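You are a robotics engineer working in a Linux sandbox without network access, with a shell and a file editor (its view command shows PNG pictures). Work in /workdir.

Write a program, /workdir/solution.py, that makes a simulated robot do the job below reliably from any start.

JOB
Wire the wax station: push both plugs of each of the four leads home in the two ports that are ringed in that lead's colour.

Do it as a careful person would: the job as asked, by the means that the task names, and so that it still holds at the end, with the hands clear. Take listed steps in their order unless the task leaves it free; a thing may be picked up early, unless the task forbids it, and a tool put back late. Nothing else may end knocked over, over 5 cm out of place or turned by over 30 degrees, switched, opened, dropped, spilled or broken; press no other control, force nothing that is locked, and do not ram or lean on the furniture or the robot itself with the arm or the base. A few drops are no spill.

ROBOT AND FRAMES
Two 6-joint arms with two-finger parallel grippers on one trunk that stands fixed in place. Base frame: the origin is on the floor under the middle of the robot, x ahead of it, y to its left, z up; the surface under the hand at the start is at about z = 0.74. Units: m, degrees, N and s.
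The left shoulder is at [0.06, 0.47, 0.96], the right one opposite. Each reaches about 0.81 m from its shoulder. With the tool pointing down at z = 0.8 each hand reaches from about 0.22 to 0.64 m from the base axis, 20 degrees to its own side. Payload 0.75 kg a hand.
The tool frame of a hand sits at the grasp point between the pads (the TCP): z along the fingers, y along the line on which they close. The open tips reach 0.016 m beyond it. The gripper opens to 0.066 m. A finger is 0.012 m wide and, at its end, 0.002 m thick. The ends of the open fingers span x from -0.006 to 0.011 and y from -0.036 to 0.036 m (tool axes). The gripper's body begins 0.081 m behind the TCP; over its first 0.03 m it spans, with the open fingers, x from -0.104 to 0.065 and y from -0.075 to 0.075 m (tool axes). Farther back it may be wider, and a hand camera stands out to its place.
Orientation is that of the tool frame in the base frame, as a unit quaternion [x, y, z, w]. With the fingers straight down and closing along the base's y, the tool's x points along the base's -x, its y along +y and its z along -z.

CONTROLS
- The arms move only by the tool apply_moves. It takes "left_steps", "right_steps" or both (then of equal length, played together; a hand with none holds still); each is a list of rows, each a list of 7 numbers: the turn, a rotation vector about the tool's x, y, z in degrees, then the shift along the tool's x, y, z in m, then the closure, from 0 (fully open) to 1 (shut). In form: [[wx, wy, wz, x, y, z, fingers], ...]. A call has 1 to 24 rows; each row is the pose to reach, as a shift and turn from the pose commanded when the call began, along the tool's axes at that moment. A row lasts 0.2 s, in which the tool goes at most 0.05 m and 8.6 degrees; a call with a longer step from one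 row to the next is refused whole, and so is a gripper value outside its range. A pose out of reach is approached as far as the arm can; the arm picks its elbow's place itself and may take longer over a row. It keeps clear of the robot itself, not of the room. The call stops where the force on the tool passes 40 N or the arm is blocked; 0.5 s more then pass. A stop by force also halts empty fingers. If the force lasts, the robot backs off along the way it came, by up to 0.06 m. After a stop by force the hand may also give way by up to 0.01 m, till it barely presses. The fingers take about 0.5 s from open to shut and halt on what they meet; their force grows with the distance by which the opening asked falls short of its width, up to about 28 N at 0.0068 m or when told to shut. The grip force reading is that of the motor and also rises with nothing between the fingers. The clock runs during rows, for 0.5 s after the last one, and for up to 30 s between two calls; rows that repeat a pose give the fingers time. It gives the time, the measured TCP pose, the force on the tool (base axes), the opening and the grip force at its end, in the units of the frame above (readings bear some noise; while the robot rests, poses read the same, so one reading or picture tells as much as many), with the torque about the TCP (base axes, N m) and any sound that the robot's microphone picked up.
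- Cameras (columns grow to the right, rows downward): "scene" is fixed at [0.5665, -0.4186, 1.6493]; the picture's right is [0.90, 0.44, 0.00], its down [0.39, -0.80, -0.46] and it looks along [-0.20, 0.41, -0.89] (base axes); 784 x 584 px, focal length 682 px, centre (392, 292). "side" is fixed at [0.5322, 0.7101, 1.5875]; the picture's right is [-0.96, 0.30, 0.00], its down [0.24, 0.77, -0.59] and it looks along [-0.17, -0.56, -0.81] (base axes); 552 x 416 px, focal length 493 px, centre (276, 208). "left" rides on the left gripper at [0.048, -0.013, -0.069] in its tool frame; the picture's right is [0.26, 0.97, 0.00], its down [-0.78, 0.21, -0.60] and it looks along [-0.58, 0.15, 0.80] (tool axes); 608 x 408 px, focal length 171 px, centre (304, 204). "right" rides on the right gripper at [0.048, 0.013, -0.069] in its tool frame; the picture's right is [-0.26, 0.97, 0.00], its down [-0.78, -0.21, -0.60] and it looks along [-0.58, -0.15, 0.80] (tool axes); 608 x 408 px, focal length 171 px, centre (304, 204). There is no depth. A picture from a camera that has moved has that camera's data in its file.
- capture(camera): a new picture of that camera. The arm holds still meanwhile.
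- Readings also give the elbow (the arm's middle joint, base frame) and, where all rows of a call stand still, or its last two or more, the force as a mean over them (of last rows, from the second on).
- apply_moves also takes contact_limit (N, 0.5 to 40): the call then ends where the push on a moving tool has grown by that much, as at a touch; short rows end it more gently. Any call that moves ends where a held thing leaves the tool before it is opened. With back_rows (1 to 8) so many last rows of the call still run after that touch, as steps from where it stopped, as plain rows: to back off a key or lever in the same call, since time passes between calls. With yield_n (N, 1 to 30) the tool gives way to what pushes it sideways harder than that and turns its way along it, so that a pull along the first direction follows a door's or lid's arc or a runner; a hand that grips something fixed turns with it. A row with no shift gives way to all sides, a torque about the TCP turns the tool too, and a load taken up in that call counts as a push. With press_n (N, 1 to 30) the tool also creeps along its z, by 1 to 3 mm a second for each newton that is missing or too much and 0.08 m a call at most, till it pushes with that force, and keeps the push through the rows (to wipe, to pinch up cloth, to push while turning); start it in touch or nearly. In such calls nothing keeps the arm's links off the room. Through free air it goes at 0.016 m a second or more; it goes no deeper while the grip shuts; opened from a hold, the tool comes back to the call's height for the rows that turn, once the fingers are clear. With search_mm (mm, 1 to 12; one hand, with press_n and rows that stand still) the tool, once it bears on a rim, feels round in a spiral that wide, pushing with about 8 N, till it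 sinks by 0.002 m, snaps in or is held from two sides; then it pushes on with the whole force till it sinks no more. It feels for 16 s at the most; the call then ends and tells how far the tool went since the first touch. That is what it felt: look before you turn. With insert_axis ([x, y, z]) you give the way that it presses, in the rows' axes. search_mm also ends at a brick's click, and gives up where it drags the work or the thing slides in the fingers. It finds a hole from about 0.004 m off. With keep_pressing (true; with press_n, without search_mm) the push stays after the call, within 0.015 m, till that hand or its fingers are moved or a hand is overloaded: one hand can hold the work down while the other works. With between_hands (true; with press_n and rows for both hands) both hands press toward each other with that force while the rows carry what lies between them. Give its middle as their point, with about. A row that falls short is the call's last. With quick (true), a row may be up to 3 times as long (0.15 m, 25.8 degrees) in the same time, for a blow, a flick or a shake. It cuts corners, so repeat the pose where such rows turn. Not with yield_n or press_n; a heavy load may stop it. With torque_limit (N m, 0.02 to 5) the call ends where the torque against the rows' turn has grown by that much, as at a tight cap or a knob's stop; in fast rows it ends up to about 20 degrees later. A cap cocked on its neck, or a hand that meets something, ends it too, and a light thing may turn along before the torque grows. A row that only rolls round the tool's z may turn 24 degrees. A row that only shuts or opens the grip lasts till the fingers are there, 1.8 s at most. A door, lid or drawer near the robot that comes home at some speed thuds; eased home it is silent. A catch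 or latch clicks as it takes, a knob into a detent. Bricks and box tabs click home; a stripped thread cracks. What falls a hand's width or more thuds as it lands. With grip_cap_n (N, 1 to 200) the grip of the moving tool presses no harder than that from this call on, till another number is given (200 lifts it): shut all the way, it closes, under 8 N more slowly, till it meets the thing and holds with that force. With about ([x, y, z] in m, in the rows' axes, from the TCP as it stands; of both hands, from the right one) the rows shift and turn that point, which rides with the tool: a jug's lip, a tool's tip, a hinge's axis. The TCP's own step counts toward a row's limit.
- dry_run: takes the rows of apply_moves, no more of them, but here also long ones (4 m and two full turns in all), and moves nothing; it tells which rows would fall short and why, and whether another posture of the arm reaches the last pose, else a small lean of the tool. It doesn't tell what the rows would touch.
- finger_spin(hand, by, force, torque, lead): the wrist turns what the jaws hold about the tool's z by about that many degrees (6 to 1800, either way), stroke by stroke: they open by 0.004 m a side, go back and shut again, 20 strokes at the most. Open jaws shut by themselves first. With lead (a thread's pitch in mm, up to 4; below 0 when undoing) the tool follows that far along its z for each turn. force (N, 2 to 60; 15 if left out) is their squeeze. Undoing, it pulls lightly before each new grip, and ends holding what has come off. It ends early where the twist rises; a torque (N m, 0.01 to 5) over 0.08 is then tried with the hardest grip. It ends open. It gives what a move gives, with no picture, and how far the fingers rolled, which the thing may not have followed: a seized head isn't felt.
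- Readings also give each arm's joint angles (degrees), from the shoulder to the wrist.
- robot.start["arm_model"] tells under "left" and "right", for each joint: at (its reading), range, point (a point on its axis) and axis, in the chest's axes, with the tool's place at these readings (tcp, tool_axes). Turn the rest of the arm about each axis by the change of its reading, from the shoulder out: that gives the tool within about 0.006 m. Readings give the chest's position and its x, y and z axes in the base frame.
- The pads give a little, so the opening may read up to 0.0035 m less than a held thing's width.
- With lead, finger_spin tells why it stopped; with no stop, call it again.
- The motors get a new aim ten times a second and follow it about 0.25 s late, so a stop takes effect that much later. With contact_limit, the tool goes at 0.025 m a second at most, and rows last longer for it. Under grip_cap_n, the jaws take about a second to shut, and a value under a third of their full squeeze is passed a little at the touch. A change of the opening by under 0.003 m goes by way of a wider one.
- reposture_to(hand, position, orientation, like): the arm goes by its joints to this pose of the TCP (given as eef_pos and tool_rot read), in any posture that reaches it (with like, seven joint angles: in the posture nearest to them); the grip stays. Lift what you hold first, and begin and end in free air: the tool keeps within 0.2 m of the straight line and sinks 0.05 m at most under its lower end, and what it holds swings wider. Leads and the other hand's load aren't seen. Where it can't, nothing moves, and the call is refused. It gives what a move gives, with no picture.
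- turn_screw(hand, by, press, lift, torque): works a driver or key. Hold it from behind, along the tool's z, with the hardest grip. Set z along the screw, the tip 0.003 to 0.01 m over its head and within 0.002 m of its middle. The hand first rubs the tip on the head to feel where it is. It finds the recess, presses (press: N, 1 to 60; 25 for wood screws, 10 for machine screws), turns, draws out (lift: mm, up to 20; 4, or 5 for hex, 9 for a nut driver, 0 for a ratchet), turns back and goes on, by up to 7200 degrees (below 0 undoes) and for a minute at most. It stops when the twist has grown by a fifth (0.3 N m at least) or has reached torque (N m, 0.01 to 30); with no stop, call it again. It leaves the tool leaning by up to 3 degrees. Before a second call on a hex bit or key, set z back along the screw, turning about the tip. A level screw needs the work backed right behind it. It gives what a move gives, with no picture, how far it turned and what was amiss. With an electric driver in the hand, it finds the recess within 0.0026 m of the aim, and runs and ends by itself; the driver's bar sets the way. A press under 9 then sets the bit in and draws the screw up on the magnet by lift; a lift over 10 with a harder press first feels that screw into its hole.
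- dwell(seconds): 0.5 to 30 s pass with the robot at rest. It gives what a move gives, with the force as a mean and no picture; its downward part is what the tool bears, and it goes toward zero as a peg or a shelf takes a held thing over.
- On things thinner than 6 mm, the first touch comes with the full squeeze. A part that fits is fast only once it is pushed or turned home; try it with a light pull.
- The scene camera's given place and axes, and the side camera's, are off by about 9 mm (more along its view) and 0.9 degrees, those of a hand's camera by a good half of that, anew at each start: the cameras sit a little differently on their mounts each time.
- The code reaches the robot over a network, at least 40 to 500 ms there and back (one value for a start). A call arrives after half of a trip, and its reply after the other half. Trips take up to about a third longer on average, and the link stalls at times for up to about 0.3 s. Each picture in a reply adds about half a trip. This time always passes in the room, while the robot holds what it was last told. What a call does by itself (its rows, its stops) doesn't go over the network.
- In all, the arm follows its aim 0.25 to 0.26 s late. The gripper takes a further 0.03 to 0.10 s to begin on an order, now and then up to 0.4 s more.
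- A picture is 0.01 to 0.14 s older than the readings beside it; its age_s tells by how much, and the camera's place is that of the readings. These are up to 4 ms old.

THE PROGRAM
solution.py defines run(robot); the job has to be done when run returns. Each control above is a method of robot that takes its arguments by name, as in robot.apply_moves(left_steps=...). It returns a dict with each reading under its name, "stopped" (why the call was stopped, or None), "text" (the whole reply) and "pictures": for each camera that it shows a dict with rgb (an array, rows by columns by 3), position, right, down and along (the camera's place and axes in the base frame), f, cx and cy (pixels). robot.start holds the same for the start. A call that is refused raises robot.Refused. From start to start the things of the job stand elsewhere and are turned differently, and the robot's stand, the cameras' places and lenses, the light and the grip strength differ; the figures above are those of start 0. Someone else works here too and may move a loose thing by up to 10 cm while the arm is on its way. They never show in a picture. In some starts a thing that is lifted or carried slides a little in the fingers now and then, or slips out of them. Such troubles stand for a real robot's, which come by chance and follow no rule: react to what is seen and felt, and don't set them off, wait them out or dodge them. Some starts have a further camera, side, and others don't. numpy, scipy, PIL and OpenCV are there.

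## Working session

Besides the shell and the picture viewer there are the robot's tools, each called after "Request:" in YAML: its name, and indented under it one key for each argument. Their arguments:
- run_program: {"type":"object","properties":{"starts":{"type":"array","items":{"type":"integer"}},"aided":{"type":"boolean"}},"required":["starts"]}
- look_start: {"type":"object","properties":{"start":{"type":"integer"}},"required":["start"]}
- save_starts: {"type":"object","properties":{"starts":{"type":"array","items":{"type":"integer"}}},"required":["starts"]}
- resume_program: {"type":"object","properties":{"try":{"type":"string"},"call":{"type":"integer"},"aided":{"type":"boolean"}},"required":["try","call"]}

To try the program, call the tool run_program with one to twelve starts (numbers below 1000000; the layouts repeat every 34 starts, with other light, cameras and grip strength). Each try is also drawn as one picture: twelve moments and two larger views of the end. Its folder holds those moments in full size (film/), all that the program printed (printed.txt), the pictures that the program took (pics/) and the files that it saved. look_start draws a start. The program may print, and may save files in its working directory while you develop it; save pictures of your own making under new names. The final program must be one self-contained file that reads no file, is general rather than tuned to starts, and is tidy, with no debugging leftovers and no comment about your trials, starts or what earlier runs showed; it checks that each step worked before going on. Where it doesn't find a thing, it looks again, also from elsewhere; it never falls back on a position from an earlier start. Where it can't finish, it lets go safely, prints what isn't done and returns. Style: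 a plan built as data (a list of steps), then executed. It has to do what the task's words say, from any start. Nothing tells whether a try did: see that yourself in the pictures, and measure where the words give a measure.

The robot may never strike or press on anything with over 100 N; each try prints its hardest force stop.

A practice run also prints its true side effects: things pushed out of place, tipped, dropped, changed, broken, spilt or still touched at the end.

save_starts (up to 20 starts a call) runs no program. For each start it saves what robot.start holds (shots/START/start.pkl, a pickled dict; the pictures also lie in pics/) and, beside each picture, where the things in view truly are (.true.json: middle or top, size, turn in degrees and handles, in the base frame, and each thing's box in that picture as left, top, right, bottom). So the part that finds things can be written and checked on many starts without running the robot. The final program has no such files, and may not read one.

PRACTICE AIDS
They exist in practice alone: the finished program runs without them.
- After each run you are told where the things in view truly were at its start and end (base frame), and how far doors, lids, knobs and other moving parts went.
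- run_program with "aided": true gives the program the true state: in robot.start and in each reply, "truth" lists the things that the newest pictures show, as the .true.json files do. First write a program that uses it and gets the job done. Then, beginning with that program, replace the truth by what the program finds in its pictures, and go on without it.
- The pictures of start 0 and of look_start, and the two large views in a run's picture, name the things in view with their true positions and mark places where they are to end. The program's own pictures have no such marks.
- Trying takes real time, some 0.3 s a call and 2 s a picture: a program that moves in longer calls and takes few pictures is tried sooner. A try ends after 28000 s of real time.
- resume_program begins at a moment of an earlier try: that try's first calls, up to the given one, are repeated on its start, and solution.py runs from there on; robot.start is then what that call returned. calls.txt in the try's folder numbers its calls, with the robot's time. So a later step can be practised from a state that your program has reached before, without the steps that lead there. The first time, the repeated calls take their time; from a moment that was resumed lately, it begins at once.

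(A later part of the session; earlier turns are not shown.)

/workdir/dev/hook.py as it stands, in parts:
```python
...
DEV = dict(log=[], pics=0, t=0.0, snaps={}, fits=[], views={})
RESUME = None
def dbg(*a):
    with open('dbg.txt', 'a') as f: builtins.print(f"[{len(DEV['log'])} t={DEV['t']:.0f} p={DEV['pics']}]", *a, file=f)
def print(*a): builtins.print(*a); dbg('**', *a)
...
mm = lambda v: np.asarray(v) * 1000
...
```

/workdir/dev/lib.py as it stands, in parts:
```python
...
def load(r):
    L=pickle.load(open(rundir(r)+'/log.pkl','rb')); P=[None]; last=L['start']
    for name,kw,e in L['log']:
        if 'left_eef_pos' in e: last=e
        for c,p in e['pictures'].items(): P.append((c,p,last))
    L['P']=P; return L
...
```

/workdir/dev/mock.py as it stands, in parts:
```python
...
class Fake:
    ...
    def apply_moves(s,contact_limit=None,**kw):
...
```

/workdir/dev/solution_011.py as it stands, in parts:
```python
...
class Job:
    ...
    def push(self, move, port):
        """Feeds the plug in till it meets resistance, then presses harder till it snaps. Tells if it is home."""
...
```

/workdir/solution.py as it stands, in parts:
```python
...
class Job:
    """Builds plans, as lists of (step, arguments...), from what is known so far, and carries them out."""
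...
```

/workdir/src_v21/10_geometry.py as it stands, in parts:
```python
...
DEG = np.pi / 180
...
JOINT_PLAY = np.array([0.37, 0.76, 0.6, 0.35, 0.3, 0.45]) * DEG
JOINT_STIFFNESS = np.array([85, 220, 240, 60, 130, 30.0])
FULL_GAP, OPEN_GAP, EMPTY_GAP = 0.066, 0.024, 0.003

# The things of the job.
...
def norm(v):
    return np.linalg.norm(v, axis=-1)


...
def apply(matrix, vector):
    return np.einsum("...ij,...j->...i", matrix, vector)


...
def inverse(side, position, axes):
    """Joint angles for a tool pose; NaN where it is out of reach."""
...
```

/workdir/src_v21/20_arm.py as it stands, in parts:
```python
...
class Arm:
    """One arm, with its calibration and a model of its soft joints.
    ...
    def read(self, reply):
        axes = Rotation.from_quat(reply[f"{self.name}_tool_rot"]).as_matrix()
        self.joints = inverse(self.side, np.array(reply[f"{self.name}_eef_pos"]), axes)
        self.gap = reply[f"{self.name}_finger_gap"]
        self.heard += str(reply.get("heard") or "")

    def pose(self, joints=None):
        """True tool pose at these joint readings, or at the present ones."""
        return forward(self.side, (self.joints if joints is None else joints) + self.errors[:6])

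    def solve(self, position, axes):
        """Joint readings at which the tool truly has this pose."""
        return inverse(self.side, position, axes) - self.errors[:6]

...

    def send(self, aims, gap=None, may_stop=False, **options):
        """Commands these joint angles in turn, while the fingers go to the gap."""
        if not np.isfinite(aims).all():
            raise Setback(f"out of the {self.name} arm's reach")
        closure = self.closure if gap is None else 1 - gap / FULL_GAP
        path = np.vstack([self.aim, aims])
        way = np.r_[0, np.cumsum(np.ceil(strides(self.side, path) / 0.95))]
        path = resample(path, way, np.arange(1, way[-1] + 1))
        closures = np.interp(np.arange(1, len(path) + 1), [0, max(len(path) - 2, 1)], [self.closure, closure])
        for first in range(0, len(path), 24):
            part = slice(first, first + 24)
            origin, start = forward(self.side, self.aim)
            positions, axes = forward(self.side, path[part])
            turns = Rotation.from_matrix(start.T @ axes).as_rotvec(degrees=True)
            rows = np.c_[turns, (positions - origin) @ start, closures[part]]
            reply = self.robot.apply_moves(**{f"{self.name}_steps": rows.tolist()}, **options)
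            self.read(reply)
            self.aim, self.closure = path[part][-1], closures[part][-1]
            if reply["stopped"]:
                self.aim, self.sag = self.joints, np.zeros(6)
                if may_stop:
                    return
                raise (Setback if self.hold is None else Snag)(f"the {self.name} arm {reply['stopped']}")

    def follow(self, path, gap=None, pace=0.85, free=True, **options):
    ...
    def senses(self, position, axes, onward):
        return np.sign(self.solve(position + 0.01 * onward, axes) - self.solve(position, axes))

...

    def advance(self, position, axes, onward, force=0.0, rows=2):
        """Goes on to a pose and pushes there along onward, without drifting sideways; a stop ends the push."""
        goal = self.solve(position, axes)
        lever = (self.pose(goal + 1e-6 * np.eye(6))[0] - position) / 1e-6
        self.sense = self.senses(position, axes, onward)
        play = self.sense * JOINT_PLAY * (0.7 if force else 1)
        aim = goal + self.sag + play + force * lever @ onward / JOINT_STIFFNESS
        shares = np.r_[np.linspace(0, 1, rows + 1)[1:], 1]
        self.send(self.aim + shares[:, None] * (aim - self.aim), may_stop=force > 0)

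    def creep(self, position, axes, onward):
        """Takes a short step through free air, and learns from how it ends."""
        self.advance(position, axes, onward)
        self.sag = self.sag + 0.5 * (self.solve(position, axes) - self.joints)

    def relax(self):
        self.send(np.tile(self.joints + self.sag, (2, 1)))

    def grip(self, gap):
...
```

```bash
cd /workdir && cat > dev/cmd2.py <<'E'
import pickle,glob,sys,numpy as np
from scipy.spatial.transform import Rotation as R
np.set_printoptions(precision=1,suppress=True,linewidth=200)
L=pickle.load(open(f'/workdir/runs/{sys.argv[1]}/log.pkl','rb')); a,b=int(sys.argv[2]),int(sys.argv[3])
cmd={s:(np.array(L['start'][s+'_eef_pos']),R.from_quat(L['start'][s+'_tool_rot'])) for s in('left','right')}
for i,(name,kw,e) in enumerate(L['log']):
    if name=='apply_moves':
        s='left' if 'left_steps' in kw else 'right'; row=np.array(kw[s+'_steps'][-1]); p,q=cmd[s]
        cmd[s]=(p+q.apply(row[3:6]),q*R.from_rotvec(row[:3],degrees=True)); m=np.array(e[s+'_eef_pos'])
        if a<=i<=b:
            print(i,s[0],len(kw[s+'_steps']),e['t'],'cmd',cmd[s][0]*1e3,'at',m*1e3,'F',e[s+'_force'],'gap',e[s+'_finger_gap'],e[s+'_joint angles'],e.get('heard') or '',(e['stopped'] or '')[:70],[k for k in e if not k.startswith(('left','right','chest')) and k not in('t','stopped','text','pictures','stops so far','heard')])
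        if e['stopped']: cmd[s]=(m,R.from_quat(e[s+'_tool_rot']))
    elif a<=i<=b: print(i,name,kw)
E
python3 dev/cmd2.py 016_start21 398 420; echo; python3 dev/cmd2.py 016_start13 196 212; echo;  python3 dev/cmd2.py 016_start28 168 185; echo; python3 dev/cmd2.py 018_start24 356 372
```

```text
398 l 3 749.6 cmd [494.3  90.6 793.3] at [480.5  74.2 796.9] F [-6.4, 1.3, 3.7] gap 0.0116 [52.3, 44.0, 0.0, 82.3, -47.4, 38.1, 79.5]   []
399 l 8 752.0 cmd [482.4  91.4 794.1] at [472.9  76.9 799.6] F [-5.4, 1.0, 0.5] gap 0.0116 [52.9, 42.5, 0.0, 84.8, -48.9, 37.6, 81.6]   []
400 l 3 753.6 cmd [484.5  91.7 793.2] at [473.3  76.8 797.8] F [-5.1, 1.8, 0.7] gap 0.0116 [52.8, 42.8, 0.0, 84.5, -48.3, 37.6, 81.0]   []
401 l 3 755.0 cmd [488.2  92.  793.5] at [476.6  75.7 798. ] F [-6.5, 1.3, 0.4] gap 0.0116 [52.5, 43.2, 0.0, 83.5, -47.4, 37.8, 79.9]   []
402 l 3 756.4 cmd [491.7  92.9 793.8] at [479.5  75.3 798.2] F [-6.4, 0.8, 2.5] gap 0.0116 [52.3, 43.6, 0.0, 82.7, -47.2, 38.2, 79.4]   []
403 l 3 757.8 cmd [495.2  93.9 793.9] at [480.2  75.1 798.6] F [-7.1, 1.1, 1.8] gap 0.0116 [52.3, 43.6, 0.0, 82.5, -47.2, 38.3, 79.4]   []
404 l 3 759.1 cmd [499.4  98.7 797.4] at [482.2  74.7 799. ] F [-1.2, -8.1, 0.0] gap 0.0116 [52.1, 43.7, 0.0, 82.5, -47.5, 37.7, 79.8]   []
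405 l 3 760.5 cmd [509.8 106.9 799.3] at [483.2  76.  799.3] F [-10.2, -1.7, 2.5] gap 0.0116 [52.0, 43.6, 0.0, 82.5, -47.8, 37.8, 80.0]   []
406 l 3 761.9 cmd [519.1 113.1 802.3] at [484.1  76.1 799.6] F [-14.0, -1.3, 1.1] gap 0.0116 [51.8, 43.6, 0.0, 82.5, -47.7, 37.6, 79.9]   []
407 l 3 763.3 cmd [528.2 120.5 804.8] at [484.3  76.  799.7] F [-18.7, -0.2, 2.0] gap 0.0116 [51.8, 43.7, 0.0, 82.3, -47.3, 37.8, 79.4]   []
408 l 3 764.7 cmd [536.4 128.2 807.7] at [484.6  76.  799.7] F [-23.5, 1.1, 1.0] gap 0.0116 [51.8, 43.7, 0.0, 82.2, -47.3, 37.8, 79.3]   []
409 l 3 766.1 cmd [544.5 136.1 810.8] at [483.6  76.  799.3] F [-3.8, 2.5, 4.2] gap 0.0116 [51.9, 43.8, 0.0, 82.2, -47.2, 38.1, 79.3]  stopped in row 3 (left hand): the arm was blocked; the commanded pose  ['stopped in row 3 (left hand)']
410 l 3 767.5 cmd [544.  128.6 813.9] at [485.9  75.6 799.5] F [-33.1, 7.9, 6.3] gap 0.0116 [51.7, 44.1, 0.0, 81.5, -46.7, 38.3, 78.5]   []
411 l 3 769.4 cmd [554.1 137.  816.8] at [484.5  75.7 799.3] F [-9.6, 3.5, 3.9] gap 0.0116 [51.9, 44.0, 0.0, 81.5, -46.4, 38.7, 78.6]   []
412 l 3 770.7 cmd [560.3 144.9 819.6] at [484.5  75.7 799.3] F [-9.5, -0.4, 2.4] gap 0.0116 [51.9, 44.0, 0.0, 81.5, -46.3, 38.7, 78.4]   []
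413 l 4 772.3 cmd [484.5  75.7 799.3] at [426.8  31.3 792.3] F [0.2, 0.5, 1.2] gap 0.0116 [58.9, 44.1, 0.0, 82.1, -43.8, 39.1, 78.3]   []
414 l 3 773.9 cmd [484.5  75.7 799.3] at [426.7  31.3 792. ] F [-0.2, 1.8, 2.5] gap 0.0237 [58.9, 44.1, 0.0, 82.1, -43.8, 39.0, 78.3]   []
415 l 7 776.1 cmd [431.7  31.  834.4] at [364.9  -3.9 812.8] F [0.1, 0.7, -3.5] gap 0.0236 [65.8, 41.2, 0.0, 81.9, -37.7, 42.9, 74.0]   []
416 capture {'camera': 'left'}
417 l 9 780.0 cmd [497.   76.4 826. ] at [430.1  28.3 815.9] F [-5.1, 5.9, 2.0] gap 0.0236 [57.7, 43.8, 0.0, 74.9, -31.2, 47.6, 66.4]   []
418 capture {'camera': 'left'}
419 l 8 782.9 cmd [524.3 110.6 810.4] at [465.3  55.3 805.2] F [0.8, -2.0, 2.9] gap 0.0236 [53.5, 45.1, 0.0, 75.2, -33.7, 45.6, 68.1]   []
420 l 8 785.2 cmd [543.8 129.5 816.5] at [486.6  74.  809.3] F [1.5, -1.9, 1.7] gap 0.0236 [50.8, 44.9, 0.0, 75.1, -34.5, 45.5, 68.0]   []

196 l 3 377.0 cmd [347.7  37.5 760.8] at [345.8  37.  759.6] F [-1.1, 2.1, -0.2] gap 0.0238 [58.6, 49.7, 0.0, 70.5, -6.0, 62.3, 149.5]   []
197 l 6 378.9 cmd [351.3  34.7 804.6] at [348.4  37.5 793.9] F [1.0, -1.8, -4.1] gap 0.0238 [58.6, 46.5, 0.0, 69.4, -6.4, 66.8, 149.1]   []
198 l 16 383.2 cmd [379.3  48.1 874. ] at [376.   48.4 864. ] F [2.2, -4.3, -2.5] gap 0.0238 [52.6, 41.5, 0.0, 64.2, 1.4, 75.8, 50.9]   []
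199 capture {'camera': 'left'}
200 l 14 388.0 cmd [ 324.4  458.1 1029.8] at [ 320.4  456.6 1022.4] F [-0.5, -1.0, -2.3] gap 0.0238 [4.5, -19.3, 0.0, 117.1, -2.0, 80.4, 3.5]   []
201 r 17 392.0 cmd [342.7  51.7 782.9] at [346.9  47.4 782.1] F [-3.5, -6.0, 2.1] gap 0.0235 [59.4, 44.5, 0.0, 81.1, 10.7, 26.3, -24.2]   []
202 capture {'camera': 'right'}
203 r 8 394.6 cmd [349.7  52.6 773.2] at [348.3  51.6 773. ] F [-4.5, -6.1, 1.7] gap 0.0235 [59.4, 46.0, 0.0, 80.9, 12.8, 23.9, -26.0]   []
204 r 8 396.8 cmd [351.2  50.8 774.4] at [349.5  48.8 774.3] F [-4.6, -5.5, 3.2] gap 0.0235 [59.0, 45.6, 0.0, 81.2, 13.1, 24.4, -26.0]   []
205 r 4 398.2 cmd [351.8  51.4 758.7] at [353.2  50.4 761.4] F [-3.5, -5.5, 3.6] gap 0.0235 [58.8, 47.6, 0.0, 80.4, 13.9, 22.8, -27.0]   []
206 r 3 399.6 cmd [351.8  51.4 758.7] at [353.5  51.9 761.6] F [-2.5, -4.5, 2.8] gap 0.0116 [58.8, 47.6, 0.0, 80.4, 14.3, 22.4, -27.5]   []
207 r 6 401.3 cmd [352.1  36.  800.9] at [350.4  35.6 789.1] F [3.2, 7.5, -4.9] gap 0.0115 [58.2, 42.2, 0.0, 84.6, 13.5, 24.6, -27.1]   []
208 r 14 405.0 cmd [ 462.8 -136.3  793.1] at [445.3 -90.3 810.2] F [3.7, 19.5, 2.8] gap 0.0115 [52.6, 35.8, 0.0, 93.7, -44.0, 32.5, 78.7]   []
209 capture {'camera': 'right'}
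210 r 8 407.7 cmd [ 485.1 -156.6  792.7] at [455.1 -94.1 808.5] F [-3.2, 17.9, 1.3] gap 0.0115 [52.0, 37.0, 0.0, 92.4, -46.0, 33.7, 80.3]   []
211 r 8 409.1 cmd [ 496.  -185.7  786.8] at [448.2 -84.9 814. ] F [0.5, 4.1, 0.0] gap 0.0116 [53.3, 36.2, 0.0, 93.2, -48.0, 32.9, 82.1]  stopped in row 5 (right hand): the arm was blocked; the commanded pose ['stopped in row 5 (right hand)']
212 r 17 413.8 cmd [398.  -24.9 780.8] at [406.  -32.6 783.9] F [0.5, 1.0, 3.2] gap 0.0116 [44.0, 42.2, 0.0, 86.5, 40.2, 34.9, -78.6]   []

168 r 3 322.4 cmd [ 499.9 -170.8  800.9] at [ 498.  -170.8  798. ] F [1.1, 2.1, 2.2] gap 0.0116 [41.6, 36.6, 0.0, 93.3, -36.9, 34.1, 66.9]   []
169 r 3 323.9 cmd [ 499.9 -170.8  800.9] at [ 497.7 -169.3  797.8] F [1.1, 1.8, -1.6] gap 0.0235 [41.6, 36.6, 0.0, 93.3, -36.5, 33.8, 66.6]   []
170 r 6 325.7 cmd [ 504.4 -171.3  842.8] at [ 499.1 -169.9  830.9] F [0.9, 2.0, -3.9] gap 0.0235 [41.5, 32.8, 0.0, 92.8, -33.2, 37.1, 62.4]   []
171 capture {'camera': 'right'}
172 r 13 330.1 cmd [ 312.9 -463.2 1026.7] at [ 309.1 -462.5 1021.4] F [0.1, 0.4, -2.8] gap 0.0235 [3.7, -19.3, 0.0, 117.3, -2.5, 83.5, 4.6]   []
173 l 11 333.0 cmd [374.8 188.4 860.7] at [374.3 189.8 863. ] F [-4.2, 4.6, -0.4] gap 0.0236 [39.0, 23.5, 0.0, 96.5, 6.4, 64.0, 37.4]   []
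174 capture {'camera': 'left'}
175 l 20 339.9 cmd [317.8 169.  789.2] at [319.6 168.9 791.3] F [-2.8, 4.9, 0.9] gap 0.0236 [46.7, 45.6, 0.0, 78.6, 5.0, 88.4, 155.5]   []
176 capture {'camera': 'left'}
177 l 8 342.6 cmd [306.7 168.7 770.7] at [312.4 166.6 775.7] F [1.1, -0.4, 1.9] gap 0.0236 [46.7, 47.1, 0.0, 79.4, 7.0, 86.4, 156.1]   []
178 l 4 344.1 cmd [303.  166.4 756.3] at [308.7 164.4 763.8] F [2.0, 0.4, 7.7] gap 0.0235 [47.3, 48.5, 0.0, 79.4, 7.1, 85.1, 156.7]   []
179 l 3 350.1 cmd [303.  166.4 756.3] at [308.7 164.7 762.4] F [0.6, 2.0, 6.9] gap 0.0131 [47.3, 48.7, 0.0, 79.3, 6.9, 85.0, 156.9]   []
180 l 6 352.0 cmd [327.7 157.5 802.6] at [323.6 158.2 792.9] F [-0.4, 0.3, -3.3] gap 0.0132 [46.7, 47.7, 0.0, 74.3, 6.3, 91.3, 157.4]   []
181 l 20 357.0 cmd [471.4 -19.  796.3] at [495.3  25.2 782. ] F [-12.4, 27.0, 9.7] gap 0.0017 [49.5, 49.0, 0.0, 74.3, -28.1, 27.0, 85.8]   []
182 capture {'camera': 'left'}
183 l 2 358.3 cmd [479.1  -2.4 793.9] at [497.   27.1 781.6] F [-11.2, 18.8, 4.8] gap 0.0015 [49.4, 49.1, 0.0, 74.2, -28.2, 27.1, 85.8]   []
184 l 3 359.8 cmd [479.1  -2.4 793.9] at [477.7  -2.7 788.6] F [-3.8, 4.9, 1.1] gap 0.0243 [52.2, 49.1, 0.0, 73.4, -28.0, 25.6, 85.6]   []
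185 l 6 361.6 cmd [461.1 -11.9 834. ] at [459.9 -12.  822.4] F [3.2, -8.0, -4.1] gap 0.0243 [53.6, 44.0, 0.0, 76.9, -25.4, 24.8, 82.2]   []

356 l 2 724.9 cmd [494.4 335.9 805.2] at [487.6 339.6 796.6] F [2.3, 0.5, -4.1] gap 0.0118 [27.1, 26.2, 0.0, 115.8, -57.8, 27.9, 72.7]   []
357 l 3 726.4 cmd [494.4 335.9 805.2] at [487.7 340.1 796.9] F [3.0, -0.8, -2.4] gap 0.0237 [27.1, 26.2, 0.0, 115.7, -57.7, 28.0, 72.8]   []
358 l 6 728.4 cmd [497.  322.3 845.7] at [489.3 330.1 832.7] F [0.0, 0.0, -4.4] gap 0.0237 [28.4, 21.7, 0.0, 113.9, -49.2, 32.4, 64.1]   []
359 capture {'camera': 'left'}
360 l 7 732.1 cmd [494.8 270.7 834.4] at [488.7 272.4 829.7] F [-5.7, 3.1, 1.6] gap 0.0237 [33.9, 24.3, 0.0, 109.8, -46.5, 31.3, 68.9]   []
361 capture {'camera': 'left'}
362 l 9 736.1 cmd [493.2 123.4 837. ] at [489.6 127.8 830.7] F [-3.9, 4.0, 1.2] gap 0.0237 [45.5, 34.9, 0.0, 89.4, -34.0, 36.6, 69.7]   []
363 capture {'camera': 'left'}
364 l 8 739.7 cmd [491.2  66.6 837.3] at [486.6  71.3 827.3] F [-5.2, 6.3, 1.5] gap 0.0237 [50.3, 42.0, 0.0, 76.8, -32.5, 43.5, 71.1]   []
365 capture {'camera': 'left'}
366 l 8 743.5 cmd [489.4  13.5 840.1] at [485.2  18.3 827.9] F [-6.5, 6.8, 1.8] gap 0.0237 [52.9, 47.8, 0.0, 65.6, -28.1, 45.3, 71.2]   []
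367 capture {'camera': 'left'}
368 l 5 746.7 cmd [491.2  13.1 858. ] at [485.9  18.8 828.5] F [0.2, 0.5, -4.8] gap 0.0237 [52.8, 47.8, 0.0, 65.4, -27.6, 45.7, 69.4]   []
369 capture {'camera': 'left'}
370 l 8 749.9 cmd [484.    7.5 828.3] at [485.3  14.5 818.1] F [-3.3, 6.6, 2.5] gap 0.0237 [53.1, 48.6, 0.0, 66.2, -29.1, 42.8, 70.4]   []
371 l 8 752.2 cmd [483.4  10.2 825.8] at [483.8  18.5 815.4] F [-2.7, 5.6, 1.1] gap 0.0237 [52.8, 48.1, 0.0, 67.7, -29.0, 41.9, 70.2]   []
372 l 4 753.7 cmd [484.    8.1 810.5] at [484.5  17.2 798.5] F [-4.7, 6.9, 2.1] gap 0.0237 [52.8, 50.2, 0.0, 66.9, -29.4, 41.0, 71.1]   []
```

```bash
cd /workdir && cat > dev/blk.py <<'E'
exec(open('/workdir/dev/lib.py').read())
from scipy.spatial.transform import Rotation as R
rows=[]
for r in sys.argv[1:]:
  for d in sorted(glob.glob(f'/workdir/runs/{r}*')):
    try: L=pickle.load(open(d+'/log.pkl','rb'))
    except Exception as e: continue
    cmd={s:(np.array(L['start'][s+'_eef_pos']),R.from_quat(L['start'][s+'_tool_rot'])) for s in('left','right')}
    t0=0
    for i,(name,kw,e) in enumerate(L['log']):
        if name=='apply_moves':
            s='left' if 'left_steps' in kw else 'right'; side=1 if s=='left' else -1; row=np.array(kw[s+'_steps'][-1]); p,q=cmd[s]
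            cmd[s]=(p+q.apply(row[3:6]),q*R.from_rotvec(row[:3],degrees=True)); m=np.array(e[s+'_eef_pos']); mq=R.from_quat(e[s+'_tool_rot'])
            lead=cmd[s][0]-m; F=np.array(e[s+'_force'])
            if lead[0]>0.02 and row[6]>0.99 and m[0]>0.42 and m[2]<0.82 and len(kw[s+'_steps'])<=6:
                dq=inverse(side,cmd[s][0],cmd[s][1].as_matrix())-inverse(side,m,mq.as_matrix())
                rows.append(dict(run=d[-12:],i=i,lead=np.linalg.norm(lead),dq=dq/DEG,F=F,stop=e['stopped'] or '',dt=e['t']-t0,n=len(kw[s+'_steps']),step=np.linalg.norm(row[3:6]),y=m[1]*side,turn=(cmd[s][1].inv()*mq).magnitude()/DEG))
            if e['stopped']: cmd[s]=(m,mq)
        t0=e.get('t',t0) if 't' in e else t0+0.4
pickle.dump(rows,open('/tmp/blk.pkl','wb'))
E
python3 dev/blk.py 015 016 017 018 020; python3 - <<'E'
import pickle,numpy as np
np.set_printoptions(precision=1,suppress=True,linewidth=200)
R=pickle.load(open('/tmp/blk.pkl','rb')); print(len(R))
R=[r for r in R if not(r['run'].endswith('016_start21') and r['i']>412)]
for name,f,bins in (('lead',lambda r:r['lead']*1000,np.arange(20,130,5)),('waist',lambda r:abs(r['dq'][0]),np.arange(0,14,0.5)),('maxq',lambda r:abs(r['dq']).max(),np.arange(0,14,0.5))):
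    print(name)
    for a,b in zip(bins,bins[1:]):
        S=[r for r in R if a<=f(r)<b]
        if S:
            ok=[r for r in S if not r['stop']]; fx=np.array([-r['F'][0] for r in ok]) if ok else np.zeros(1)
            print(f'  {a:5.1f} n={len(S):4d} blocked={sum("blocked" in r["stop"] for r in S):3d} Fx min {fx.min():.0f} med {np.median(fx):.0f} max {fx.max():.0f}')
E
```

```text
2051
lead
   20.0 n=   8 blocked=  0 Fx min 9 med 12 max 19
   25.0 n= 259 blocked=  0 Fx min 4 med 14 max 28
   30.0 n= 297 blocked=  0 Fx min 5 med 17 max 31
   35.0 n= 239 blocked=  0 Fx min 4 med 17 max 35
   40.0 n= 202 blocked=  0 Fx min 8 med 17 max 32
   45.0 n= 173 blocked=  0 Fx min 6 med 17 max 32
   50.0 n= 127 blocked=  0 Fx min 9 med 19 max 36
   55.0 n= 137 blocked=  0 Fx min 8 med 18 max 31
   60.0 n= 110 blocked=  0 Fx min 10 med 20 max 31
   65.0 n=  94 blocked=  0 Fx min 13 med 19 max 33
   70.0 n=  70 blocked=  0 Fx min 14 med 22 max 37
   75.0 n=  60 blocked=  4 Fx min 12 med 22 max 35
   80.0 n=  71 blocked=  6 Fx min 15 med 23 max 32
   85.0 n=  23 blocked=  6 Fx min 15 med 22 max 30
   90.0 n=  31 blocked= 20 Fx min 10 med 22 max 29
   95.0 n=  32 blocked= 32 Fx min 0 med 0 max 0
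  100.0 n=   7 blocked=  6 Fx min 10 med 10 max 10
  105.0 n=  13 blocked= 13 Fx min 0 med 0 max 0
  110.0 n=  11 blocked= 11 Fx min 0 med 0 max 0
  115.0 n=   3 blocked=  3 Fx min 0 med 0 max 0
  120.0 n=   3 blocked=  3 Fx min 0 med 0 max 0
waist
    0.0 n=   8 blocked=  0 Fx min 18 med 26 max 28
    1.0 n=  13 blocked=  0 Fx min 15 med 20 max 29
    1.5 n=  51 blocked=  0 Fx min 11 med 20 max 32
    2.0 n= 196 blocked=  0 Fx min 4 med 16 max 35
    2.5 n= 290 blocked=  0 Fx min 5 med 14 max 35
    3.0 n= 228 blocked=  0 Fx min 4 med 16 max 32
    3.5 n= 212 blocked=  0 Fx min 6 med 16 max 32
    4.0 n= 189 blocked=  0 Fx min 7 med 17 max 32
    4.5 n= 159 blocked=  0 Fx min 10 med 19 max 36
    5.0 n= 175 blocked=  0 Fx min 10 med 19 max 31
    5.5 n= 118 blocked=  0 Fx min 11 med 20 max 31
    6.0 n=  88 blocked=  0 Fx min 14 med 23 max 37
    6.5 n=  88 blocked=  0 Fx min 12 med 23 max 35
    7.0 n=  50 blocked=  3 Fx min 15 med 25 max 33
    7.5 n=  38 blocked= 36 Fx min 20 med 24 max 28
    8.0 n=  24 blocked= 24 Fx min 0 med 0 max 0
    8.5 n=  18 blocked= 17 Fx min 10 med 10 max 10
    9.0 n=   9 blocked=  9 Fx min 0 med 0 max 0
    9.5 n=  12 blocked= 11 Fx min 10 med 10 max 10
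   10.0 n=   5 blocked=  5 Fx min 0 med 0 max 0
   10.5 n=   4 blocked=  4 Fx min 0 med 0 max 0
   11.0 n=   3 blocked=  3 Fx min 0 med 0 max 0
   12.0 n=   2 blocked=  2 Fx min 0 med 0 max 0
maxq
    1.5 n=   1 blocked=  0 Fx min 16 med 16 max 16
    2.0 n= 165 blocked=  0 Fx min 4 med 15 max 29
    2.5 n= 346 blocked=  0 Fx min 5 med 16 max 32
    3.0 n= 262 blocked=  0 Fx min 4 med 16 max 32
    3.5 n= 218 blocked=  0 Fx min 6 med 16 max 32
    4.0 n= 191 blocked=  0 Fx min 7 med 17 max 32
    4.5 n= 161 blocked=  0 Fx min 10 med 19 max 36
    5.0 n= 177 blocked=  0 Fx min 10 med 20 max 35
    5.5 n= 118 blocked=  0 Fx min 11 med 20 max 31
    6.0 n=  88 blocked=  0 Fx min 14 med 23 max 37
    6.5 n=  88 blocked=  0 Fx min 12 med 23 max 35
    7.0 n=  50 blocked=  3 Fx min 15 med 25 max 33
    7.5 n=  38 blocked= 36 Fx min 20 med 24 max 28
    8.0 n=  24 blocked= 24 Fx min 0 med 0 max 0
    8.5 n=  18 blocked= 17 Fx min 10 med 10 max 10
    9.0 n=   9 blocked=  9 Fx min 0 med 0 max 0
    9.5 n=  12 blocked= 11 Fx min 10 med 10 max 10
   10.0 n=   5 blocked=  5 Fx min 0 med 0 max 0
   10.5 n=   4 blocked=  4 Fx min 0 med 0 max 0
   11.0 n=   3 blocked=  3 Fx min 0 med 0 max 0
   12.0 n=   2 blocked=  2 Fx min 0 med 0 max 0
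```

```bash
cd /workdir && python3 - <<'E'
p='src/10_geometry.py'; s=open(p).read()
s=s.replace("""JOINT_STIFFNESS = np.array([85, 220, 240, 60, 130, 30.0])
""","""JOINT_STIFFNESS = np.array([85, 220, 240, 60, 130, 30.0])
STALL_LAG, STALL_FORCE = 7 * DEG, 10
""")
open(p,'w').write(s)
p='src/20_arm.py'; s=open(p).read()
s=s.replace("""        self.gap = reply[f"{self.name}_finger_gap"]
""","""        self.gap, self.force = reply[f"{self.name}_finger_gap"], norm(np.array(reply[f"{self.name}_force"]))
""")
s=s.replace("""            reply = self.robot.apply_moves(**{f"{self.name}_steps": rows.tolist()}, **options)
            self.read(reply)
            self.aim, self.closure = path[part][-1], closures[part][-1]
            if reply["stopped"]:
""","""            stop = self.play(rows, **options)
            self.aim, self.closure = path[part][-1], closures[part][-1]
            stop = stop or self.stall()
            if stop:
""")
s=s.replace("""(f"the {self.name} arm {reply['stopped']}")
""","""(f"the {self.name} arm {stop}")
""")
s=s.replace('''    def send(self, aims''','''    def play(self, rows, **options):
        """Plays the rows of one call; tells why it was stopped, if it was."""
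        reply = self.robot.apply_moves(**{f"{self.name}_steps": rows.tolist()}, **options)
        self.read(reply)
        return reply["stopped"]

    def stall(self):
        """An arm far behind its command may be stopped between two calls, which shows only in the force."""
        if abs(self.aim - self.joints).max() < STALL_LAG:
            return None
        before = self.force
        stop = self.play(np.tile([0, 0, 0, 0, 0, 0, self.closure], (2, 1)))
        return stop or ("was blocked" if before - self.force > STALL_FORCE else None)

    def send(self, aims''')
open(p,'w').write(s)
E
diff -r src_v21 src; cat dev/mk.sh
cat > dev/sweep.py <<'E'

_stall = Arm.stall
def _stall2(arm):
    lag, f = abs(arm.aim - arm.joints).max() / DEG, arm.force
    r = _stall(arm)
    if lag > 7: dbg(f'  STALL lag {lag:.2f} force {f:.1f} -> {arm.force:.1f}', r and r[:30])
    return r
Arm.stall = _stall2
def _sweep(job, arm):
    port = job.under_way.port
    arm.relax()
    p0, R0 = arm.pose()
    lever = (arm.pose(arm.joints + 1e-6 * np.eye(6))[0] - p0) / 1e-6
    per = abs(lever @ port.axis / JOINT_STIFFNESS).max() / DEG
    for lag in np.arange(7.0, 8.6, 0.04):
        arm.sag = np.zeros(6)
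        arm.advance(p0, R0, port.axis, lag / per)
        a = arm.pose()[0]
        arm.relax()
        dbg(f'SWEEP {lag:.2f} relax moved', mm(arm.pose()[0] - a), 'force %.1f' % arm.force)
    raise SystemExit
Job.let_go = _sweep
E
cat src/*.py dev/hook.py dev/sweep.py | sed 's/^RESUME = None/RESUME = ("020_start147", 84)/' > solution.py; python3 -c "
import pickle; print(sorted(pickle.load(open('/workdir/runs/020_start147/log.pkl','rb'))['snaps']))"
```

```text
diff -r src_v21/10_geometry.py src/10_geometry.py
26a27
> STALL_LAG, STALL_FORCE = 7 * DEG, 10
diff -r src_v21/20_arm.py src/20_arm.py
34c34
<         self.gap = reply[f"{self.name}_finger_gap"]
---
>         self.gap, self.force = reply[f"{self.name}_finger_gap"], norm(np.array(reply[f"{self.name}_force"]))
57a58,71
>     def play(self, rows, **options):
>         """Plays the rows of one call; tells why it was stopped, if it was."""
>         reply = self.robot.apply_moves(**{f"{self.name}_steps": rows.tolist()}, **options)
>         self.read(reply)
>         return reply["stopped"]
> 
>     def stall(self):
>         """An arm far behind its command may be stopped between two calls, which shows only in the force."""
>         if abs(self.aim - self.joints).max() < STALL_LAG:
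>             return None
>         before = self.force
>         stop = self.play(np.tile([0, 0, 0, 0, 0, 0, self.closure], (2, 1)))
>         return stop or ("was blocked" if before - self.force > STALL_FORCE else None)
> 
73,74c87
<             reply = self.robot.apply_moves(**{f"{self.name}_steps": rows.tolist()}, **options)
<             self.read(reply)
---
>             stop = self.play(rows, **options)
76c89,90
<             if reply["stopped"]:
---
>             stop = stop or self.stall()
>             if stop:
80c94
<                 raise (Setback if self.hold is None else Snag)(f"the {self.name} arm {reply['stopped']}")
---
>                 raise (Setback if self.hold is None else Snag)(f"the {self.name} arm {stop}")
#!/bin/bash
# mk.sh [extra files]: builds solution.py with the development hook
cd /workdir; cat src/*.py "$@" dev/hook.py > solution.py; python3 -c "import solution"
[0, 33, 61, 63, 69, 82, 84, 113, 115, 117, 145, 147, 175, 178, 180, 213, 215, 239, 241, 243, 272, 274, 301, 319]
```

Request:
resume_program:
  try: "020_start147"
  call: 84

```text
start 147: the program ran to its end; ended at 408 s after 119 calls; force stops 0; side effects: blue lead a is still touched; picture: runs/022_start147/film.png
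truly, at the start (base frame, m): green lead middle [0.3, -0.113, 0.743]; green plug middle [0.331, 0.131, 0.746], turned 172.0 degrees; green plug middle [0.271, -0.357, 0.746], turned -6.0 degrees; red lead middle [0.401, 0.061, 0.743]; red plug middle [0.347, 0.3, 0.747], turned 10.0 degrees; red plug middle [0.44, -0.182, 0.746], turned -171.0 degrees; blue lead middle [0.471, 0.09, 0.742]; blue plug middle [0.46, 0.336, 0.746], turned -180.0 degrees; blue plug middle [0.482, -0.155, 0.746], turned 4.0 degrees; yellow lead middle [0.373, 0.171, 0.743]; yellow plug middle [0.355, 0.418, 0.746], turned 6.0 degrees; yellow plug middle [0.389, -0.077, 0.746], turned -177.0 degrees
truly, at the end (base frame, m): green lead middle [0.297, -0.113, 0.743]; green plug middle [0.33, 0.13, 0.747], turned 14.0 degrees; green plug middle [0.271, -0.357, 0.747], turned 2.0 degrees; red lead middle [0.39, 0.054, 0.743]; red plug middle [0.35, 0.295, 0.747], turned -174.0 degrees; red plug middle [0.441, -0.185, 0.747], turned 31.0 degrees; blue lead middle [0.372, -0.119, 0.762]; blue plug middle [0.496, -0.034, 0.785], turned 87.0 degrees; blue plug middle [0.495, -0.17, 0.786], turned 86.0 degrees; yellow lead middle [0.372, 0.158, 0.742]; yellow plug middle [0.357, 0.406, 0.747], turned 5.0 degrees; yellow plug middle [0.389, -0.09, 0.747], turned 17.0 degrees
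Blue plug, right hand: seat it.
Step 'hover' failed: the plug lies otherwise than it seemed.
Blue plug, right hand: seat it.
```

```bash
cd /workdir && cat src/*.py > solution.py; grep -n "STALL\|SWEEP\|STOP" runs/022_start147/dbg.txt | cut -c1-130
```

```text
29:[24 t=262 p=3]   STALL lag 7.21 force 19.6 -> 19.2 None
31:[26 t=264 p=3]   STALL lag 7.41 force 23.1 -> 18.8 None
33:[29 t=269 p=3]   STALL lag 7.21 force 18.9 -> 18.2 None
35:[30 t=270 p=3] SWEEP 7.00 relax moved [-0.2 -1.5  0.7] force 6.4
36:[32 t=273 p=3]   STALL lag 7.22 force 32.1 -> 30.4 None
38:[33 t=274 p=3] SWEEP 7.04 relax moved [ 0.  -1.4  0.8] force 16.1
39:[35 t=277 p=3]   STALL lag 7.16 force 21.5 -> 23.3 None
41:[36 t=279 p=3] SWEEP 7.08 relax moved [-0.1 -1.7  0.5] force 8.0
42:[38 t=282 p=3]   STALL lag 7.19 force 18.9 -> 18.5 None
44:[39 t=283 p=3] SWEEP 7.12 relax moved [-0.2 -1.6  0.5] force 7.4
45:[41 t=286 p=3]   STALL lag 7.26 force 20.5 -> 23.3 None
47:[42 t=287 p=3] SWEEP 7.16 relax moved [-0.3 -1.6  0.4] force 7.1
48:[44 t=290 p=3]   STALL lag 7.22 force 22.6 -> 24.2 None
50:[45 t=291 p=3] SWEEP 7.20 relax moved [-0.3 -1.9  0.6] force 3.8
51:[47 t=294 p=3]   STALL lag 7.25 force 23.0 -> 23.1 None
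53:[48 t=296 p=3] SWEEP 7.24 relax moved [-0.4 -1.7  0.6] force 2.0
54:[50 t=298 p=3]   STALL lag 7.38 force 18.8 -> 18.0 None
56:[51 t=300 p=3] SWEEP 7.28 relax moved [-0.3 -1.3  0.6] force 13.8
57:[53 t=303 p=3]   STALL lag 7.47 force 19.2 -> 18.6 None
59:[54 t=304 p=3] SWEEP 7.32 relax moved [-0.3 -1.7  0.6] force 9.7
60:[56 t=307 p=3]   STALL lag 7.53 force 18.0 -> 19.7 None
62:[57 t=308 p=3] SWEEP 7.36 relax moved [-0.4 -1.7  0.8] force 10.7
63:[59 t=312 p=3]   STALL lag 7.52 force 18.3 -> 7.5 was blocked
65:[60 t=313 p=3] SWEEP 7.40 relax moved [-0.   0.1 -0. ] force 7.3
66:[62 t=316 p=3]   STALL lag 7.59 force 22.7 -> 6.0 was blocked
68:[63 t=317 p=3] SWEEP 7.44 relax moved [0. 0. 0.] force 7.7
69:[64 t=319 p=3] STOP stopped in row 3 (right hand): the arm was blocked; the commanded pose
71:[65 t=321 p=3] SWEEP 7.48 relax moved [0. 0. 0.] force 7.9
72:[66 t=322 p=3] STOP stopped in row 3 (right hand): the arm was blocked; the commanded pose
74:[67 t=324 p=3] SWEEP 7.52 relax moved [0. 0. 0.] force 7.8
75:[68 t=326 p=3] STOP stopped in row 3 (right hand): the arm was blocked; the commanded pose
77:[69 t=327 p=3] SWEEP 7.56 relax moved [0. 0. 0.] force 8.6
78:[70 t=329 p=3] STOP stopped in row 3 (right hand): the arm was blocked; the commanded pose
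80:[71 t=330 p=3] SWEEP 7.60 relax moved [0. 0. 0.] force 7.8
81:[72 t=332 p=3] STOP stopped in row 3 (right hand): the arm was blocked; the commanded pose
83:[73 t=334 p=3] SWEEP 7.64 relax moved [-0.  0. -0.] force 7.3
84:[74 t=335 p=3] STOP stopped in row 3 (right hand): the arm was blocked; the commanded pose
86:[75 t=337 p=3] SWEEP 7.68 relax moved [ 0.  0. -0.] force 7.3
87:[76 t=338 p=3] STOP stopped in row 3 (right hand): the arm was blocked; the commanded pose
89:[77 t=340 p=3] SWEEP 7.72 relax moved [ 0.  0. -0.] force 7.8
90:[78 t=342 p=3] STOP stopped in row 3 (right hand): the arm was blocked; the commanded pose
92:[79 t=343 p=3] SWEEP 7.76 relax moved [0. 0. 0.] force 8.2
93:[80 t=344 p=3] STOP stopped in row 3 (right hand): the arm was blocked; the commanded pose
95:[81 t=346 p=3] SWEEP 7.80 relax moved [ 0.1 -0.  -0.1] force 7.7
96:[82 t=348 p=3] STOP stopped in row 3 (right hand): the arm was blocked; the commanded pose
98:[83 t=349 p=3] SWEEP 7.84 relax moved [ 0.  0. -0.] force 7.6
99:[84 t=351 p=3] STOP stopped in row 3 (right hand): the arm was blocked; the commanded pose
101:[85 t=352 p=3] SWEEP 7.88 relax moved [ 0. -0.  0.] force 7.4
102:[86 t=354 p=3] STOP stopped in row 3 (right hand): the arm was blocked; the commanded pose
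104:[87 t=355 p=3] SWEEP 7.92 relax moved [ 0.1  0.  -0. ] force 8.0
105:[88 t=357 p=3] STOP stopped in row 3 (right hand): the arm was blocked; the commanded pose
107:[89 t=358 p=3] SWEEP 7.96 relax moved [ 0.   0.1 -0. ] force 8.6
108:[90 t=360 p=3] STOP stopped in row 3 (right hand): the arm was blocked; the commanded pose
110:[91 t=361 p=3] SWEEP 8.00 relax moved [0. 0. 0.] force 7.9
111:[92 t=363 p=3] STOP stopped in row 4 (right hand): the arm was blocked; the commanded pose
113:[93 t=364 p=3] SWEEP 8.04 relax moved [0. 0. 0.] force 7.7
114:[94 t=366 p=3] STOP stopped in row 4 (right hand): the arm was blocked; the commanded pose
116:[95 t=368 p=3] SWEEP 8.08 relax moved [0. 0. 0.] force 7.2
117:[96 t=370 p=3] STOP stopped in row 5 (right hand): the arm was blocked; the commanded pose
119:[97 t=371 p=3] SWEEP 8.12 relax moved [-0.   0.  -0.1] force 8.1
120:[98 t=373 p=3] STOP stopped in row 5 (right hand): the arm was blocked; the commanded pose
122:[99 t=374 p=3] SWEEP 8.16 relax moved [ 0.  0. -0.] force 7.3
123:[100 t=376 p=3] STOP stopped in row 5 (right hand): the arm was blocked; the commanded pose
125:[101 t=378 p=3] SWEEP 8.20 relax moved [ 0.  0. -0.] force 7.7
126:[102 t=380 p=3] STOP stopped in row 5 (right hand): the arm was blocked; the commanded pose
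128:[103 t=381 p=3] SWEEP 8.24 relax moved [-0.   0.  -0.1] force 8.1
129:[104 t=383 p=3] STOP stopped in row 5 (right hand): the arm was blocked; the commanded pose
131:[105 t=384 p=3] SWEEP 8.28 relax moved [0. 0. 0.] force 8.6
132:[106 t=386 p=3] STOP stopped in row 5 (right hand): the arm was blocked; the commanded pose
134:[107 t=388 p=3] SWEEP 8.32 relax moved [ 0.  -0.  -0.1] force 8.4
135:[108 t=390 p=3] STOP stopped in row 5 (right hand): the arm was blocked; the commanded pose
137:[109 t=391 p=3] SWEEP 8.36 relax moved [-0.   0.  -0.1] force 8.3
138:[110 t=393 p=3] STOP stopped in row 5 (right hand): the arm was blocked; the commanded pose
140:[111 t=394 p=3] SWEEP 8.40 relax moved [0. 0. 0.] force 7.3
141:[112 t=396 p=3] STOP stopped in row 5 (right hand): the arm was blocked; the commanded pose
143:[113 t=398 p=3] SWEEP 8.44 relax moved [0. 0. 0.] force 9.3
144:[114 t=400 p=3] STOP stopped in row 5 (right hand): the arm was blocked; the commanded pose
146:[115 t=401 p=3] SWEEP 8.48 relax moved [-0.   0.1 -0. ] force 8.7
147:[116 t=403 p=3] STOP stopped in row 5 (right hand): the arm was blocked; the commanded pose
149:[117 t=404 p=3] SWEEP 8.52 relax moved [ 0.3 -0.3 -0.1] force 8.3
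150:[118 t=406 p=3] STOP stopped in row 5 (right hand): the arm was blocked; the commanded pose
152:[119 t=407 p=3] SWEEP 8.56 relax moved [ 0.1 -0.   0. ] force 9.4
```

```bash
cd /workdir && cp src_v21/10_geometry.py src_v21/20_arm.py src/ && python3 - <<'E'
p='src/10_geometry.py'; s=open(p).read()
s=s.replace("""JOINT_STIFFNESS = np.array([85, 220, 240, 60, 130, 30.0])
""","""JOINT_STIFFNESS = np.array([85, 220, 240, 60, 130, 30.0])
SAFE_LAG = 7 * DEG
""")
open(p,'w').write(s)
p='src/20_arm.py'; s=open(p).read()
old=s[s.index('    def advance('):s.index('    def creep(')]
new='''    def advance(self, position, axes, onward, force=0.0, rows=2):
        """Goes on to a pose and pushes there along onward, without drifting sideways; a stop ends the push.

        A hard push eases off within its call: with a joint far behind its command, the robot could find
        the arm blocked between two calls and drop the command untold.
        """
        goal = self.solve(position, axes)
        lever = (self.pose(goal + 1e-6 * np.eye(6))[0] - position) / 1e-6
        self.sense = self.senses(position, axes, onward)
        play = self.sense * JOINT_PLAY * (0.7 if force else 1)
        aim = goal + self.sag + play + force * lever @ onward / JOINT_STIFFNESS
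        aims = [*np.linspace(self.aim, aim, rows + 1)[1:], aim]
        lag = abs(aim - self.joints).max()
        if force and lag > SAFE_LAG:
            aims += [aim, aim, self.joints + (aim - self.joints) * SAFE_LAG / lag]
        self.send(aims, may_stop=force > 0)

'''
s=s.replace(old,new)
open(p,'w').write(s)
p='dev/sweep.py'; s=open(p).read()
s=s[s.index('def _sweep'):]
s=s.replace("np.arange(7.0, 8.6, 0.04)","np.r_[np.arange(7.0, 7.9, 0.02), 8.5, 9.5, 11]").replace("        a = arm.pose()[0]\n","        a = arm.pose()[0]; end = abs(arm.aim - arm.joints).max() / DEG\n").replace("'force %.1f' % arm.force","'end lag %.2f' % end")
open(p,'w').write('\n'+s)
E
diff -r src_v21 src; cat src/*.py dev/hook.py dev/sweep.py | sed 's/^RESUME = None/RESUME = ("020_start147", 84)/' > solution.py; python3 -c "import solution"
```

```text
diff -r src_v21/10_geometry.py src/10_geometry.py
26a27
> SAFE_LAG = 7 * DEG
diff -r src_v21/20_arm.py src/20_arm.py
121c121,125
<         """Goes on to a pose and pushes there along onward, without drifting sideways; a stop ends the push."""
---
>         """Goes on to a pose and pushes there along onward, without drifting sideways; a stop ends the push.
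> 
>         A hard push eases off within its call: with a joint far behind its command, the robot could find
>         the arm blocked between two calls and drop the command untold.
>         """
127,128c131,135
<         shares = np.r_[np.linspace(0, 1, rows + 1)[1:], 1]
<         self.send(self.aim + shares[:, None] * (aim - self.aim), may_stop=force > 0)
---
>         aims = [*np.linspace(self.aim, aim, rows + 1)[1:], aim]
>         lag = abs(aim - self.joints).max()
>         if force and lag > SAFE_LAG:
>             aims += [aim, aim, self.joints + (aim - self.joints) * SAFE_LAG / lag]
>         self.send(aims, may_stop=force > 0)
```

Request:
resume_program:
  try: "020_start147"
  call: 84

```text
start 147: the program ran to its end; ended at 426 s after 122 calls; force stops 0; side effects: blue lead a is still touched; picture: runs/023_start147/film.png
truly, at the start (base frame, m): green lead middle [0.3, -0.113, 0.743]; green plug middle [0.331, 0.131, 0.746], turned 172.0 degrees; green plug middle [0.271, -0.357, 0.746], turned -6.0 degrees; red lead middle [0.401, 0.061, 0.743]; red plug middle [0.347, 0.3, 0.747], turned 10.0 degrees; red plug middle [0.44, -0.182, 0.746], turned -171.0 degrees; blue lead middle [0.471, 0.09, 0.742]; blue plug middle [0.46, 0.336, 0.746], turned -180.0 degrees; blue plug middle [0.482, -0.155, 0.746], turned 4.0 degrees; yellow lead middle [0.373, 0.171, 0.743]; yellow plug middle [0.355, 0.418, 0.746], turned 6.0 degrees; yellow plug middle [0.389, -0.077, 0.746], turned -177.0 degrees
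truly, at the end (base frame, m): green lead middle [0.297, -0.113, 0.743]; green plug middle [0.33, 0.13, 0.747], turned 12.0 degrees; green plug middle [0.271, -0.357, 0.747], turned 2.0 degrees; red lead middle [0.39, 0.054, 0.743]; red plug middle [0.35, 0.295, 0.747], turned -174.0 degrees; red plug middle [0.441, -0.185, 0.747], turned 31.0 degrees; blue lead middle [0.372, -0.119, 0.762]; blue plug middle [0.496, -0.034, 0.785], turned 89.0 degrees; blue plug middle [0.495, -0.17, 0.786], turned 87.0 degrees; yellow lead middle [0.372, 0.158, 0.742]; yellow plug middle [0.357, 0.406, 0.747], turned 5.0 degrees; yellow plug middle [0.389, -0.09, 0.747], turned 17.0 degrees
Blue plug, right hand: seat it.
Step 'hover' failed: the plug lies otherwise than it seemed.
Blue plug, right hand: seat it.
```

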